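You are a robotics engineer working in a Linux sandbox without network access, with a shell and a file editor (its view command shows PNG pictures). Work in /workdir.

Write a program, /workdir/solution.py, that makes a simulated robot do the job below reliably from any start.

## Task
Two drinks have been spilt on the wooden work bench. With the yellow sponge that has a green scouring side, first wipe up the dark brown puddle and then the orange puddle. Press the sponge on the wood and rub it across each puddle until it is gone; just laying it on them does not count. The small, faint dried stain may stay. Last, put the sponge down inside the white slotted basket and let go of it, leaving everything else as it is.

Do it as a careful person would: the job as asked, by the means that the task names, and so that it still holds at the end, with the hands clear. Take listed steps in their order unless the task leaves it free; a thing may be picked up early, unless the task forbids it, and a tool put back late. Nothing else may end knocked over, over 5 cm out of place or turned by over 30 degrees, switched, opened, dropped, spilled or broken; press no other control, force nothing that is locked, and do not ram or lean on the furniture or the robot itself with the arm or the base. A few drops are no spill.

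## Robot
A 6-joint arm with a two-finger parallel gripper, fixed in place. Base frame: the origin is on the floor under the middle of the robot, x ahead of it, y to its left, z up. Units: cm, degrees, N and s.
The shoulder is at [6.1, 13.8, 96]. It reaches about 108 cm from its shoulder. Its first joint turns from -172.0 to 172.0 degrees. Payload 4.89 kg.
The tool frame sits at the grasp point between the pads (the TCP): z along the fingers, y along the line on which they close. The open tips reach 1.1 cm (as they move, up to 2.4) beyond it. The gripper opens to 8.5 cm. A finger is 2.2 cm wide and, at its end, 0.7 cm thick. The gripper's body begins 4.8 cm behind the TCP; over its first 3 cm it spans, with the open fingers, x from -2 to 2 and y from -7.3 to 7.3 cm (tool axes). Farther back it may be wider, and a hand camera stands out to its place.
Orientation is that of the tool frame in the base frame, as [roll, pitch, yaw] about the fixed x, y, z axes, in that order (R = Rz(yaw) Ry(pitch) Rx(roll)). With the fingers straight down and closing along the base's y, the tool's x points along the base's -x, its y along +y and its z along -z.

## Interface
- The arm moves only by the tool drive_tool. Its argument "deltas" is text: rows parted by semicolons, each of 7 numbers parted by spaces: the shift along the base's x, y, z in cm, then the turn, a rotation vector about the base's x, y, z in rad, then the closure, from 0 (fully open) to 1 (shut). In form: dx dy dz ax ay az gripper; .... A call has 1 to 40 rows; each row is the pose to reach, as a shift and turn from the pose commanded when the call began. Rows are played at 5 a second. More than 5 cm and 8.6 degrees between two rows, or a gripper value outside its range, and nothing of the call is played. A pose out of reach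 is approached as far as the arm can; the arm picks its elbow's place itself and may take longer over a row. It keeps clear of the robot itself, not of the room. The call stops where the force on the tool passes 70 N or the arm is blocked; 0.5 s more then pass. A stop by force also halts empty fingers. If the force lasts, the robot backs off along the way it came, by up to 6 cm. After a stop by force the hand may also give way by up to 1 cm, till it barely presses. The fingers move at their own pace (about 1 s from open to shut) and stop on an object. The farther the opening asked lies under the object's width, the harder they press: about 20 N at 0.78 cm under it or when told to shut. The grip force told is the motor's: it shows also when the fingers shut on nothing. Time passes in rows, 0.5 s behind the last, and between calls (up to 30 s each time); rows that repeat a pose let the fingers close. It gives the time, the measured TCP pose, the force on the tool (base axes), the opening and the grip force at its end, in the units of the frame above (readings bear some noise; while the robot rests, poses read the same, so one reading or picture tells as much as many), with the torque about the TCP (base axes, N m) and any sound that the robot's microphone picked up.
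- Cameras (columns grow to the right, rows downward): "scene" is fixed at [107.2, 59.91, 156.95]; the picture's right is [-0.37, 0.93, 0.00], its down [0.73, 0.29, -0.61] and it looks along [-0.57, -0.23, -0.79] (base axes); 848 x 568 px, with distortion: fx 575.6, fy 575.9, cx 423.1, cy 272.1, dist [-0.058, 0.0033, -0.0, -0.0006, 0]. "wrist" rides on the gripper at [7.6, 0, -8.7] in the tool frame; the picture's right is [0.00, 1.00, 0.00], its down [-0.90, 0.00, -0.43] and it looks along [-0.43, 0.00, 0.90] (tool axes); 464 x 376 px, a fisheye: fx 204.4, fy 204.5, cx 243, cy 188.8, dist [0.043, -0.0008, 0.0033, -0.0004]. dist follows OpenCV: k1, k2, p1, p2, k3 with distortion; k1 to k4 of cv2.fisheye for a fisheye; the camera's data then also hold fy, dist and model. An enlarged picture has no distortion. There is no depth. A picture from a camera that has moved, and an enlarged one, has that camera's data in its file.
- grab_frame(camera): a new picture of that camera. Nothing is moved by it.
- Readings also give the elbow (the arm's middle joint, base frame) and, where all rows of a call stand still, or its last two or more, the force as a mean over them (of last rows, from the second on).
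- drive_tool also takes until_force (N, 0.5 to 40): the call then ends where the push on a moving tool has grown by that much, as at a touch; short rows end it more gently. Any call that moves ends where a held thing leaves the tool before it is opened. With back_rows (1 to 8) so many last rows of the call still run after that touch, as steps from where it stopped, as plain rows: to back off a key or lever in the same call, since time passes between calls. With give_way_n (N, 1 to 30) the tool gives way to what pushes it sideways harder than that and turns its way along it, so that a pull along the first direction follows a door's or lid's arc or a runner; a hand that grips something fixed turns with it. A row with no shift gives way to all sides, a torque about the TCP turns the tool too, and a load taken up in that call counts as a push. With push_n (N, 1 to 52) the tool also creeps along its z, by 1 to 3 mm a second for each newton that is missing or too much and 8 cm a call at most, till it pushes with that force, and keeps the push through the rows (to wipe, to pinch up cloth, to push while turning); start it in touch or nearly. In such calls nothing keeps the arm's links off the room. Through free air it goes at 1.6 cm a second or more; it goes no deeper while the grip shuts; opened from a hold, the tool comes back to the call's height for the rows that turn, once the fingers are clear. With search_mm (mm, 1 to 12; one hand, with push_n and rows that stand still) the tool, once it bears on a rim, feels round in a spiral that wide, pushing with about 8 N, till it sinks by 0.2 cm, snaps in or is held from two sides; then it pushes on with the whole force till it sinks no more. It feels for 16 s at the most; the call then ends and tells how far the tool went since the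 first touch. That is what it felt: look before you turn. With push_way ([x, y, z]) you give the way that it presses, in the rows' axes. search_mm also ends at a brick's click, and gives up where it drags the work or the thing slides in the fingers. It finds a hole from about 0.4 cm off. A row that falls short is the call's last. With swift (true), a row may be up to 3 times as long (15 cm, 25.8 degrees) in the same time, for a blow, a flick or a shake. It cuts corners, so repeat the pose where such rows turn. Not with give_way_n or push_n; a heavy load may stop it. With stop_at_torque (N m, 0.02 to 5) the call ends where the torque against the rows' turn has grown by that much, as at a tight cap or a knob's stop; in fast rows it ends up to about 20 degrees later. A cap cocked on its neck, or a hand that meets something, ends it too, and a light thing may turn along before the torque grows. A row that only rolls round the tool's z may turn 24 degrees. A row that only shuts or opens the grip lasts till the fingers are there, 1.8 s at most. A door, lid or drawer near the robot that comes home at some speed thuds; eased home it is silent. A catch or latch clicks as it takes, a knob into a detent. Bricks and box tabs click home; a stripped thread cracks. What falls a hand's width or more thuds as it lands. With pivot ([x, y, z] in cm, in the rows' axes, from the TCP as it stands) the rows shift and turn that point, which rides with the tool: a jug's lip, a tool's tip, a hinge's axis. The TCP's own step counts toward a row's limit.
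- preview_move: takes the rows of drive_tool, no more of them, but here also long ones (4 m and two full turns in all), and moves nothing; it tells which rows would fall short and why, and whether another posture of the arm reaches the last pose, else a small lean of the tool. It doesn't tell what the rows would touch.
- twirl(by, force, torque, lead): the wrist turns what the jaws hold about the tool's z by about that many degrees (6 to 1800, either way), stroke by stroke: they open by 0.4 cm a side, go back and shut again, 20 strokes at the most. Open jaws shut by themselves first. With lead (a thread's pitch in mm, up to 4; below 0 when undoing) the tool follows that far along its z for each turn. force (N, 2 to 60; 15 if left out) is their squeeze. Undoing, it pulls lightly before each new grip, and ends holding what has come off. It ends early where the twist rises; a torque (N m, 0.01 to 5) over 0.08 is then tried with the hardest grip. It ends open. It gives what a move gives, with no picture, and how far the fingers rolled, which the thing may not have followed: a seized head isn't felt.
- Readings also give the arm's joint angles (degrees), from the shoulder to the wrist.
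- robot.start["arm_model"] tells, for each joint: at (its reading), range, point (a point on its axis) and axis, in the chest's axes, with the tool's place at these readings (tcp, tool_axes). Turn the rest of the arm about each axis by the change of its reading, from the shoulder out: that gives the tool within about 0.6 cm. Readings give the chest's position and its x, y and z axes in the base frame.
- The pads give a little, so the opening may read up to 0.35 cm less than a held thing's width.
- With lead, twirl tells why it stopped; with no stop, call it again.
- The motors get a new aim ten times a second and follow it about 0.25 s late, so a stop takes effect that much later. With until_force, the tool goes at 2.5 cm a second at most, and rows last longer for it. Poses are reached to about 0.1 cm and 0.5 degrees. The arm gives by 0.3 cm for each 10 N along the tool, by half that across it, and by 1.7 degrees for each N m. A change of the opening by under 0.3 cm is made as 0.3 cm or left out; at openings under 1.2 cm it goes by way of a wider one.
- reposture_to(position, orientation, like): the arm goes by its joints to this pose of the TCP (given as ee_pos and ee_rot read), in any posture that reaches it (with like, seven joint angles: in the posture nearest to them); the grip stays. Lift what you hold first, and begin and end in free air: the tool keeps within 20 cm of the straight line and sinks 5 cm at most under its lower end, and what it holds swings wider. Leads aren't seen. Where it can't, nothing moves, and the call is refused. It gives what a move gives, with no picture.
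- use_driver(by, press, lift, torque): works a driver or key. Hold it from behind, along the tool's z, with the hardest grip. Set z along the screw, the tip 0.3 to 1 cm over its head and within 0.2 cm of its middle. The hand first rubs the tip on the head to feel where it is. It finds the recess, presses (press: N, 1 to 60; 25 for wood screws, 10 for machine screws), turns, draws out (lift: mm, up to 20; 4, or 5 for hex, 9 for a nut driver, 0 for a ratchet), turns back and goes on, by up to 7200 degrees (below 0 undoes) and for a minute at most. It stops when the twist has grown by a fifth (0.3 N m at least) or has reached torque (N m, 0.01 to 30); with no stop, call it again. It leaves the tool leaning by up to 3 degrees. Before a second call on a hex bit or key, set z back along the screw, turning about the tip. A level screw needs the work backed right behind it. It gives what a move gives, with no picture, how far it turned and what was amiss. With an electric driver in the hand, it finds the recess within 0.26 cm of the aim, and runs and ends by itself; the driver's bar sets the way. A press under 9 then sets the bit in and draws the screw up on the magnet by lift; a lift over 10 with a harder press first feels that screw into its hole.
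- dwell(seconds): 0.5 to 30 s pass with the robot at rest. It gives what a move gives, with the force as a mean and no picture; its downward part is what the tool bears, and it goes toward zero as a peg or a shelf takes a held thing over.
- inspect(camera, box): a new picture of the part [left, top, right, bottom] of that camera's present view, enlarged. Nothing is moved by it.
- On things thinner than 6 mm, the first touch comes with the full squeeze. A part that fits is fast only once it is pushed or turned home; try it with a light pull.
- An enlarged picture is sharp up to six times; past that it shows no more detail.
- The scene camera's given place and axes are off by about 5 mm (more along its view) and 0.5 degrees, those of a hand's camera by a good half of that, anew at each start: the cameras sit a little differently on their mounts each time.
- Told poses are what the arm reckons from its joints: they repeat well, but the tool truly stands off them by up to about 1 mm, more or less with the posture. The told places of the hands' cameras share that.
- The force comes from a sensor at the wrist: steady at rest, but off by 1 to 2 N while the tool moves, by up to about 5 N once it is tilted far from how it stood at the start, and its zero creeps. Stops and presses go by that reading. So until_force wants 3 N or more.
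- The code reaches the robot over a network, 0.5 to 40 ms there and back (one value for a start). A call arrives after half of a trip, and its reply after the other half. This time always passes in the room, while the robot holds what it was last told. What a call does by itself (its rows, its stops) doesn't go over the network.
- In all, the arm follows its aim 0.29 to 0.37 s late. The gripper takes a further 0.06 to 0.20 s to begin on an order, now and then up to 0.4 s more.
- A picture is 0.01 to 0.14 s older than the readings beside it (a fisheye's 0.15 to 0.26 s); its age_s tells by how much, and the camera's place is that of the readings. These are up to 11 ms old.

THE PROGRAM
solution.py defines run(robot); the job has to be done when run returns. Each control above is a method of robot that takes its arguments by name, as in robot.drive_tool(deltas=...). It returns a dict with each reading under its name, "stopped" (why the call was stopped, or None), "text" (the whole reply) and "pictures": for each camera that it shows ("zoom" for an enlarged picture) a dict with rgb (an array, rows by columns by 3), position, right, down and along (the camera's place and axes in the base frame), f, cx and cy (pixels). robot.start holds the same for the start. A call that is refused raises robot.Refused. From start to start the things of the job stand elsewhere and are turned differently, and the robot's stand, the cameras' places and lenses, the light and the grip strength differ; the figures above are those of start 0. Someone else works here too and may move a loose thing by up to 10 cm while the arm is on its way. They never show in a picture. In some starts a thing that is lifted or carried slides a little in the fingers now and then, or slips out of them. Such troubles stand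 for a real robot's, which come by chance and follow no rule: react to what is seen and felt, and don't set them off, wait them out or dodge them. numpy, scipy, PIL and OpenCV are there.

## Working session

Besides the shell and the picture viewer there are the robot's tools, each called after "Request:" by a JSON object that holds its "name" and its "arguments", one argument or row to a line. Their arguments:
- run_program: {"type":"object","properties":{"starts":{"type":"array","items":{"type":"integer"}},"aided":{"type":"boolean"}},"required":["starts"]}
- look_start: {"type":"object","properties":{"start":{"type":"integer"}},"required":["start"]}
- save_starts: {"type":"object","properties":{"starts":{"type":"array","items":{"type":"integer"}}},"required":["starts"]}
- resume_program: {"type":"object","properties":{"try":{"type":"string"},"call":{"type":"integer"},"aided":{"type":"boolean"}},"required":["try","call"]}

Start 0 reads:
clock: 0.0
ee_pos: [45.61, 13.16, 112.1]
ee_rot: [-180.0, 0.0, 180.0]
wrist_force: [0.0, 0.0, 0.0]
torque: [0.0, 0.0, 0.0]
grip_width: 8.51
gripper_force: 0.0
joint angles: [-0.4, -13.2, 0.0, 104.8, 91.6, 90.0, -0.4]
elbow: [-3.71, 0.8, 137.38]
chest position: [0.01, -0.01, 96.01]
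chest axes: [[1.0, 0.0, 0.0], [0.0, 1.0, 0.0], [0.0, 0.0, 1.0]]
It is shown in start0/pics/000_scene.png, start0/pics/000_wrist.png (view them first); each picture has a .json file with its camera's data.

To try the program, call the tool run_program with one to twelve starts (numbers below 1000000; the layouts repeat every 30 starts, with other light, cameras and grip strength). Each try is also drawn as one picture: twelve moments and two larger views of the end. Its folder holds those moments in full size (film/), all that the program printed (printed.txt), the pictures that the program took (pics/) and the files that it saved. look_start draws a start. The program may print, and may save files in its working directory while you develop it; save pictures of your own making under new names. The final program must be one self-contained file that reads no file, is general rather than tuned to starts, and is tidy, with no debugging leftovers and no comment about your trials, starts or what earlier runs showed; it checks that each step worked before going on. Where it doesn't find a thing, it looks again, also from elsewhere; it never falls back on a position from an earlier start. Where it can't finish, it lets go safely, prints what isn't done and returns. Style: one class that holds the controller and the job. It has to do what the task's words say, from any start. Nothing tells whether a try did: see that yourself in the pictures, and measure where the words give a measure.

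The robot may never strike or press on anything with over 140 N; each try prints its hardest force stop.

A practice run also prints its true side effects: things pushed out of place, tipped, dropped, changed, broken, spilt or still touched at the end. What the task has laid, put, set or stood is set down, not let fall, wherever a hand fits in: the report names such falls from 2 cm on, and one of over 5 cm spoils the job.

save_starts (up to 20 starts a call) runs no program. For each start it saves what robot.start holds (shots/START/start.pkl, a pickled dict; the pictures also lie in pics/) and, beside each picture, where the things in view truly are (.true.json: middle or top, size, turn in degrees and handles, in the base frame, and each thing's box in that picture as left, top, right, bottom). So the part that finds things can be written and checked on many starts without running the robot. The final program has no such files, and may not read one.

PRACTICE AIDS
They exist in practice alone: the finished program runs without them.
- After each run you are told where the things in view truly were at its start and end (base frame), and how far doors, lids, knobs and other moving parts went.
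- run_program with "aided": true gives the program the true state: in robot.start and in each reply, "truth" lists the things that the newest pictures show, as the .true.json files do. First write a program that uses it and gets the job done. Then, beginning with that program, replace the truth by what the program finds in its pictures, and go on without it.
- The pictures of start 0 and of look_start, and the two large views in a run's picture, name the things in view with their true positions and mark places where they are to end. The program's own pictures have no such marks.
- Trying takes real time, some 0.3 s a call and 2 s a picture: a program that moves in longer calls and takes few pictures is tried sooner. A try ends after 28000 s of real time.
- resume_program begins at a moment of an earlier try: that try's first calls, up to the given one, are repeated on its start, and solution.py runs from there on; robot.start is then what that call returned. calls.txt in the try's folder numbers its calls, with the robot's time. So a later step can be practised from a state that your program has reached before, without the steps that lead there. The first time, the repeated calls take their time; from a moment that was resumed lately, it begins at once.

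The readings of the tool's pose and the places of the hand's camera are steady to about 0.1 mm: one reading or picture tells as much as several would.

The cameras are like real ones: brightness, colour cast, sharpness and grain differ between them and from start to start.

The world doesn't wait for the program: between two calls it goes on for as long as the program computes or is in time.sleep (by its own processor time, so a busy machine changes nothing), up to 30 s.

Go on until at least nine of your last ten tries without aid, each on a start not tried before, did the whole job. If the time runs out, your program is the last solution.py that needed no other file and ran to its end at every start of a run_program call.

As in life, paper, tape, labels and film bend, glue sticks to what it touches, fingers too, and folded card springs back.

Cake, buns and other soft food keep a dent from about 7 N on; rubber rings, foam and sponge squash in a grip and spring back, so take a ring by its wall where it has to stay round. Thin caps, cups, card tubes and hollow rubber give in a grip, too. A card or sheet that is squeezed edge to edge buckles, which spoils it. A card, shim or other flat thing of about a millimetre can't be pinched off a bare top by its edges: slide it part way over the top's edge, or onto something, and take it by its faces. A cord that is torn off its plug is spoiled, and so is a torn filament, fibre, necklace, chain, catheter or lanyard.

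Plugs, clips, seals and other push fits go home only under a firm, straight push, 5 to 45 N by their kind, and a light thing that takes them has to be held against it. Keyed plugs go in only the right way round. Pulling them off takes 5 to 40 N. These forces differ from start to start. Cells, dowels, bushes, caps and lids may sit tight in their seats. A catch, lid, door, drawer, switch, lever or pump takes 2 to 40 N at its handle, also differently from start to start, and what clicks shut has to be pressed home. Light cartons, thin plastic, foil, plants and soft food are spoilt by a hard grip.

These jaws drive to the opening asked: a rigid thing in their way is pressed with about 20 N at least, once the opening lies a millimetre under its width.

```bash
cd /workdir; ls -laR . | head -50; cat start0/pics/*.json; nproc; python3 -c "import cv2, scipy, numpy, sys; print(cv2.__version__, scipy.__version__, numpy.__version__, sys.version)"
```

```text
.:
total 16
drwxr-xr-x  4 agent agent 4096 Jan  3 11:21 .
drwxr-xr-x 22 root  root  4096 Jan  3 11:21 ..
drwxr-xr-x  2 agent agent 4096 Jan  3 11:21 pics
drwxr-xr-x  3 agent agent 4096 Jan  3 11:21 start0

./pics:
total 8
drwxr-xr-x 2 agent agent 4096 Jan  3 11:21 .
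drwxr-xr-x 4 agent agent 4096 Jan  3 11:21 ..

./start0:
total 12
drwxr-xr-x 3 agent agent 4096 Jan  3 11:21 .
drwxr-xr-x 4 agent agent 4096 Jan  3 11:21 ..
drwxr-xr-x 2 agent agent 4096 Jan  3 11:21 pics

./start0/pics:
total 860
drwxr-xr-x 2 agent agent   4096 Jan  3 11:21 .
drwxr-xr-x 3 agent agent   4096 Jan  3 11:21 ..
-rw-r--r-- 1 agent agent    270 Jan  1  1970 000_scene.json
-rw-r--r-- 1 agent agent 616812 Jan  1  1970 000_scene.png
-rw-r--r-- 1 agent agent    271 Jan  1  1970 000_wrist.json
-rw-r--r-- 1 agent agent 242419 Jan  1  1970 000_wrist.png
{"position": [107.2, 59.91, 156.95], "right": [-0.3702, 0.929, 0.0], "down": [0.734, 0.2925, -0.6129], "along": [-0.5693, -0.2269, -0.7902], "f": 575.6, "cx": 423.1, "cy": 272.1, "fy": 575.9, "dist": [-0.058, 0.0033, -0.0, -0.0006, 0], "model": "radial", "age_s": 0.069}{"position": [38.02, 13.14, 120.74], "right": [-0.0001, 1.0, -0.0013], "down": [0.9018, 0.0006, 0.4322], "along": [0.4322, -0.0012, -0.9018], "f": 204.4, "cx": 243.0, "cy": 188.8, "fy": 204.5, "dist": [0.043, -0.0008, 0.0033, -0.0004], "model": "fisheye", "age_s": 0.226}2
4.12.0 1.16.1 2.3.5 3.13.15 (main, Aug  5 2026, 12:25:43) [GCC 15.3.0]
```

View /workdir/start0/pics/000_scene.png

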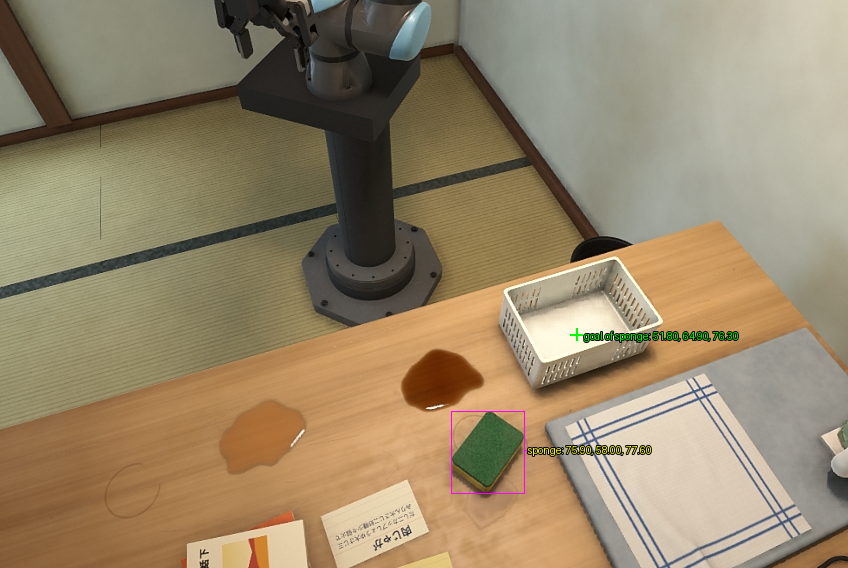

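View /workdir/start0/pics/000_wrist.png

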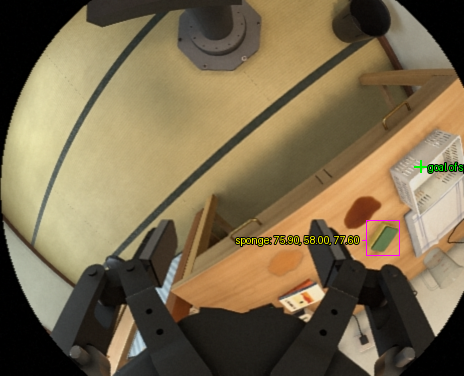

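Request:
{"name": "save_starts", "arguments": {
  "starts": [0,1,2,3,4,5,6,7,8,9,10,11,12,13,14,15,16,17,18,19]
}}

```text
shots/0: start.pkl, pics/000_scene.true.json, pics/000_wrist.true.json
shots/1: start.pkl, pics/000_scene.true.json, pics/000_wrist.true.json
shots/2: start.pkl, pics/000_scene.true.json, pics/000_wrist.true.json
shots/3: start.pkl, pics/000_scene.true.json, pics/000_wrist.true.json
shots/4: start.pkl, pics/000_scene.true.json, pics/000_wrist.true.json
shots/5: start.pkl, pics/000_scene.true.json, pics/000_wrist.true.json
shots/6: start.pkl, pics/000_scene.true.json, pics/000_wrist.true.json
shots/7: start.pkl, pics/000_scene.true.json, pics/000_wrist.true.json
shots/8: start.pkl, pics/000_scene.true.json, pics/000_wrist.true.json
shots/9: start.pkl, pics/000_scene.true.json, pics/000_wrist.true.json
shots/10: start.pkl, pics/000_scene.true.json, pics/000_wrist.true.json
shots/11: start.pkl, pics/000_scene.true.json, pics/000_wrist.true.json
shots/12: start.pkl, pics/000_scene.true.json, pics/000_wrist.true.json
shots/13: start.pkl, pics/000_scene.true.json, pics/000_wrist.true.json
shots/14: start.pkl, pics/000_scene.true.json, pics/000_wrist.true.json
shots/15: start.pkl, pics/000_scene.true.json, pics/000_wrist.true.json
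shots/16: start.pkl, pics/000_scene.true.json, pics/000_wrist.true.json
shots/17: start.pkl, pics/000_scene.true.json, pics/000_wrist.true.json
shots/18: start.pkl, pics/000_scene.true.json, pics/000_wrist.true.json
shots/19: start.pkl, pics/000_scene.true.json, pics/000_wrist.true.json
```

```bash
cd /workdir; ls shots/0 shots/0/pics; cat shots/0/pics/*.true.json; echo; python3 -c "
import pickle
s=pickle.load(open('shots/0/start.pkl','rb'))
for k,v in s.items():
    if k=='pictures':
        for c,p in v.items():
            print(c,{a:(b if a!='rgb' else b.shape) for a,b in p.items()})
    else: print(k,repr(v))
"
for i in $(seq 0 19); do cat shots/$i/pics/000_scene.true.json | tr -d '\n ' ; echo; done
```

```text
shots/0:
pics
start.pkl

shots/0/pics:
000_scene.json
000_scene.png
000_scene.true.json
000_wrist.json
000_wrist.png
000_wrist.true.json
{"time_s": 0.0, "things": [{"name": "sponge", "centre": [75.9, 58.0, 77.6], "corners": [[81.1, 59.6, 76.3], [72.5, 62.1, 76.3], [70.8, 56.4, 77.7], [79.3, 53.8, 78.9]], "top_z": 79.2, "box": [451, 411, 524, 493]}, {"name": "white basket", "top": [51.8, 64.9, 76.3], "size": [19.0, 12.0], "yaw": -46.0}]}{"time_s": 0.0, "things": [{"name": "sponge", "centre": [75.9, 58.0, 77.6], "corners": [[81.1, 59.6, 76.3], [72.5, 62.1, 76.3], [70.8, 56.4, 77.7], [79.3, 53.8, 78.9]], "top_z": 79.2, "box": [366, 220, 399, 255]}, {"name": "white basket", "top": [51.8, 64.9, 76.3], "size": [19.0, 12.0], "yaw": -46.0}]}
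stopped None
text 'clock: 0.0\nee_pos: [45.61, 13.16, 112.1]\nee_rot: [-180.0, 0.0, 180.0]\nwrist_force: [0.0, 0.0, 0.0]\ntorque: [0.0, 0.0, 0.0]\ngrip_width: 8.51\ngripper_force: 0.0\njoint angles: [-0.4, -13.2, 0.0, 104.8, 91.6, 90.0, -0.4]\nelbow: [-3.71, 0.8, 137.38]\nchest position: [0.01, -0.01, 96.01]\nchest axes: [[1.0, 0.0, 0.0], [0.0, 1.0, 0.0], [0.0, 0.0, 1.0]]'
clock 0.0
ee_pos [45.61, 13.16, 112.1]
ee_rot [-180.0, 0.0, 180.0]
wrist_force [0.0, 0.0, 0.0]
torque [0.0, 0.0, 0.0]
grip_width 8.51
gripper_force 0.0
joint angles [-0.4, -13.2, 0.0, 104.8, 91.6, 90.0, -0.4]
elbow [-3.71, 0.8, 137.38]
chest position [0.01, -0.01, 96.01]
chest axes [[1.0, 0.0, 0.0], [0.0, 1.0, 0.0], [0.0, 0.0, 1.0]]
scene {'position': array([107.2 ,  59.91, 156.95]), 'right': array([-0.3702,  0.929 ,  0.    ]), 'down': array([ 0.734 ,  0.2925, -0.6129]), 'along': array([-0.5693, -0.2269, -0.7902]), 'f': 575.6, 'cx': 423.1, 'cy': 272.1, 'fy': 575.9, 'dist': array([-0.058 ,  0.0033, -0.    , -0.0006,  0.    ]), 'model': 'radial', 'age_s': 0.069, 'rgb': (568, 848, 3)}
wrist {'position': array([ 38.02,  13.14, 120.74]), 'right': array([-1.0e-04,  1.0e+00, -1.3e-03]), 'down': array([9.018e-01, 6.000e-04, 4.322e-01]), 'along': array([ 0.4322, -0.0012, -0.9018]), 'f': 204.4, 'cx': 243.0, 'cy': 188.8, 'fy': 204.5, 'dist': array([ 0.043 , -0.0008,  0.0033, -0.0004]), 'model': 'fisheye', 'age_s': 0.226, 'rgb': (376, 464, 3)}
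arm_model {'at': [-0.36, -13.16, 0.0, 104.78, 91.65, 90.01, -0.37], 'range': [[-170.0, 170.0], [-95.0, 112.0], [0.0, 0.0], [2.0, 164.0], [-66.0, 273.0], [-170.0, 170.0], [-175.0, 175.0]], 'point': [[6.0, 0.0, 0.0], [6.09, 13.8, 0.0], [6.09, 13.8, 0.0], [-3.67, 0.76, 41.38], [35.51, 0.52, 40.28], [35.59, 13.22, 40.28], [45.59, 13.15, 30.28]], 'axis': [[0.0, 0.0, 1.0], [0.0062, 1.0, 0.0], [0.0, 0.0, 0.0], [0.0062, 1.0, 0.0], [-0.0062, -1.0, 0.0], [-1.0, 0.0062, -0.0005], [0.0005, -0.0001, -1.0]], 'slides': [False, False, False, False, False, False, False], 'tcp': [45.6, 13.15, 16.08], 'tool_axes': [[-1.0, -0.0003, -0.0005], [-0.0003, 1.0, -0.0001], [0.0005, -0.0001, -1.0]]}
{"time_s":0.0,"things":[{"name":"sponge","centre":[75.9,58.0,77.6],"corners":[[81.1,59.6,76.3],[72.5,62.1,76.3],[70.8,56.4,77.7],[79.3,53.8,78.9]],"top_z":79.2,"box":[451,411,524,493]},{"name":"whitebasket","top":[51.8,64.9,76.3],"size":[19.0,12.0],"yaw":-46.0}]}
{"time_s":0.0,"things":[{"name":"sponge","centre":[68.0,72.3,77.6],"corners":[[69.5,77.5,77.7],[63.8,75.6,76.3],[66.6,67.1,76.3],[72.3,69.0,76.3]],"top_z":79.2,"box":[547,331,623,396]}]}
{"time_s":0.0,"things":[{"name":"sponge","centre":[59.4,49.3,77.6],"corners":[[64.8,49.1,76.3],[57.5,54.3,76.3],[54.0,49.4,76.3],[61.3,44.2,77.7]],"top_z":79.2,"box":[441,367,504,440]},{"name":"whitebasket","top":[38.9,76.4,76.3],"size":[19.0,12.0],"yaw":-36.0}]}
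{"time_s":0.0,"things":[{"name":"sponge","centre":[80.1,43.6,77.6],"corners":[[85.4,44.4,76.3],[77.3,48.2,76.3],[74.8,42.8,76.3],[82.9,39.0,77.7]],"top_z":79.2,"box":[298,238,344,290]},{"name":"whitebasket","top":[53.9,68.5,76.3],"size":[19.0,12.0],"yaw":-47.0}]}
{"time_s":0.0,"things":[{"name":"sponge","centre":[68.0,61.4,77.6],"corners":[[73.3,62.4,78.9],[69.1,66.7,76.3],[62.7,60.4,76.3],[66.9,56.1,77.7]],"top_z":79.2,"box":[518,400,599,481]},{"name":"whitebasket","top":[43.0,69.0,76.3],"size":[19.0,12.0],"yaw":-42.0}]}
{"time_s":0.0,"things":[{"name":"sponge","centre":[70.2,73.9,77.6],"corners":[[73.1,78.4,77.7],[67.1,78.3,76.3],[67.2,69.4,76.3],[73.2,69.4,76.3]],"top_z":79.2,"box":[220,283,290,342]},{"name":"whitebasket","top":[45.5,74.5,76.3],"size":[19.0,12.0],"yaw":-39.0}]}
{"time_s":0.0,"things":[{"name":"sponge","centre":[76.0,42.3,77.6],"corners":[[81.4,41.6,76.3],[74.5,47.4,76.3],[70.7,42.9,76.3],[77.5,37.1,77.7]],"top_z":79.2,"box":[326,424,410,502]},{"name":"whitebasket","top":[44.3,67.5,76.3],"size":[19.0,12.0],"yaw":-43.0}]}
{"time_s":0.0,"things":[{"name":"sponge","centre":[66.1,40.6,77.6],"corners":[[71.0,42.9,77.7],[65.8,46.0,76.3],[61.3,38.3,76.3],[66.4,35.2,76.3]],"top_z":79.2,"box":[402,376,481,452]},{"name":"whitebasket","top":[43.5,73.1,76.3],"size":[19.0,12.0],"yaw":-41.0}]}
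{"time_s":0.0,"things":[{"name":"sponge","centre":[72.3,31.1,77.6],"corners":[[73.4,36.4,78.9],[67.9,34.2,76.3],[71.2,25.8,76.3],[76.8,28.1,76.3]],"top_z":79.2,"box":[379,206,430,261]},{"name":"whitebasket","top":[54.9,63.3,76.3],"size":[19.0,12.0],"yaw":-47.0},{"name":"slottedbasket","centre":[54.9,63.3,80.5],"size":[20.4,13.6,9.0],"yaw":-50.0,"tilt":0,"foot_top_z":[76.0,85.0],"box":[254,323,385,489]}]}
{"time_s":0.0,"things":[{"name":"sponge","centre":[70.5,67.0,77.6],"corners":[[70.0,72.4,76.3],[65.3,68.7,76.3],[70.9,61.6,77.7],[75.6,65.4,76.3]],"top_z":79.2,"box":[554,411,643,486]},{"name":"whitebasket","top":[42.1,73.3,76.3],"size":[19.0,12.0],"yaw":-38.0}]}
{"time_s":0.0,"things":[{"name":"sponge","centre":[86.9,41.0,77.6],"corners":[[88.3,46.2,78.9],[82.6,44.4,76.3],[85.4,35.8,76.3],[91.1,37.7,77.7]],"top_z":79.2,"box":[564,377,618,452]},{"name":"whitebasket","top":[56.0,66.0,76.3],"size":[19.0,12.0],"yaw":-44.0}]}
{"time_s":0.0,"things":[{"name":"sponge","centre":[71.8,69.2,77.6],"corners":[[75.4,73.2,76.3],[69.5,74.1,76.3],[68.1,65.3,77.7],[74.1,64.4,76.3]],"top_z":79.2,"box":[501,241,550,299]},{"name":"whitebasket","top":[47.9,71.9,76.3],"size":[19.0,12.0],"yaw":-40.0},{"name":"slottedbasket","centre":[47.9,71.9,80.5],"size":[20.4,13.6,9.0],"yaw":-43.0,"tilt":0,"foot_top_z":[76.0,85.0],"box":[326,165,460,298]}]}
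{"time_s":0.0,"things":[{"name":"sponge","centre":[72.8,38.1,77.6],"corners":[[75.5,42.7,76.3],[67.4,38.8,78.9],[70.1,33.4,76.3],[78.1,37.4,76.3]],"top_z":79.2,"box":[312,229,374,282]},{"name":"whitebasket","top":[51.2,64.7,76.3],"size":[19.0,12.0],"yaw":-42.0}]}
{"time_s":0.0,"things":[{"name":"sponge","centre":[83.1,50.9,77.6],"corners":[[85.7,55.6,76.3],[79.8,55.1,77.7],[80.5,46.2,78.9],[86.5,46.7,77.7]],"top_z":79.2,"box":[500,248,550,305]},{"name":"whitebasket","top":[56.4,60.6,76.3],"size":[19.0,12.0],"yaw":-48.0},{"name":"slottedbasket","centre":[56.4,60.6,80.5],"size":[20.4,13.6,9.0],"yaw":-51.0,"tilt":0,"foot_top_z":[76.0,85.0],"box":[299,163,435,298]}]}
{"time_s":0.0,"things":[{"name":"sponge","centre":[73.1,47.4,77.6],"corners":[[78.1,49.6,76.3],[69.2,51.2,76.3],[68.2,45.3,76.3],[77.0,43.7,77.7]],"top_z":79.2,"box":[495,380,565,446]}]}
{"time_s":0.0,"things":[{"name":"sponge","centre":[73.2,38.1,77.6],"corners":[[77.0,41.9,77.7],[68.2,40.1,78.9],[69.4,34.2,76.3],[78.2,36.1,76.3]],"top_z":79.2,"box":[298,213,364,260]},{"name":"whitebasket","top":[47.1,65.3,76.3],"size":[19.0,12.0],"yaw":-47.0}]}
{"time_s":0.0,"things":[{"name":"sponge","centre":[71.0,60.7,77.6],"corners":[[72.9,65.8,77.7],[65.7,60.5,78.9],[69.2,55.6,76.3],[76.4,60.9,76.3]],"top_z":79.2,"box":[547,390,640,475]},{"name":"slottedbasket","centre":[45.5,68.2,80.5],"size":[20.4,13.6,9.0],"yaw":-44.0,"tilt":0,"foot_top_z":[76.0,85.0],"box":[532,216,686,359]}]}
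{"time_s":0.0,"things":[{"name":"sponge","centre":[62.9,49.4,77.6],"corners":[[65.0,54.4,76.3],[57.5,49.4,76.3],[60.8,44.4,77.7],[68.3,49.4,78.9]],"top_z":79.2,"box":[366,409,428,490]},{"name":"whitebasket","top":[37.5,72.9,76.3],"size":[19.0,12.0],"yaw":-38.0}]}
{"time_s":0.0,"things":[{"name":"sponge","centre":[79.3,51.2,77.6],"corners":[[84.7,50.5,76.3],[77.9,56.4,77.7],[74.0,51.8,76.3],[80.8,46.0,76.3]],"top_z":79.2,"box":[278,256,321,312]},{"name":"whitebasket","top":[55.7,62.2,76.3],"size":[19.0,12.0],"yaw":-47.0}]}
{"time_s":0.0,"things":[{"name":"sponge","centre":[84.9,56.2,77.6],"corners":[[88.9,59.7,78.9],[83.1,61.3,76.3],[80.9,52.6,76.3],[86.6,51.1,77.7]],"top_z":79.2,"box":[182,376,268,463]},{"name":"whitebasket","top":[56.6,66.6,76.3],"size":[19.0,12.0],"yaw":-44.0},{"name":"slottedbasket","centre":[56.6,66.6,80.5],"size":[20.4,13.6,9.0],"yaw":-47.0,"tilt":0,"foot_top_z":[76.0,85.0],"box":[380,336,633,575]}]}
```

```bash
cd /workdir; mkdir -p dev; cat > dev/mont.py <<'E'
import pickle,sys,numpy as np,cv2
def mont(ims,cols,path,scale=1):
    h=max(i.shape[0] for i in ims); w=max(i.shape[1] for i in ims)
    rows=(len(ims)+cols-1)//cols
    M=np.zeros((rows*h,cols*w,3),np.uint8)
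    for k,i in enumerate(ims):
        M[k//cols*h:k//cols*h+i.shape[0],k%cols*w:k%cols*w+i.shape[1]]=i
    if scale!=1: M=cv2.resize(M,None,fx=scale,fy=scale,interpolation=cv2.INTER_AREA)
    cv2.imwrite(path,M[...,::-1])
if __name__=='__main__':
    for g in range(4):
        ims=[]
        for i in range(g*6,min(g*6+6,20)):
            s=pickle.load(open(f'shots/{i}/start.pkl','rb'))
            im=np.ascontiguousarray(s['pictures']['scene']['rgb']).copy()
            cv2.putText(im,str(i),(10,30),0,1,(255,0,255),2)
            ims.append(im)
        mont(ims,2,f'dev/m{g}.png')
E
python3 dev/mont.py
```

```text
(no output)
```

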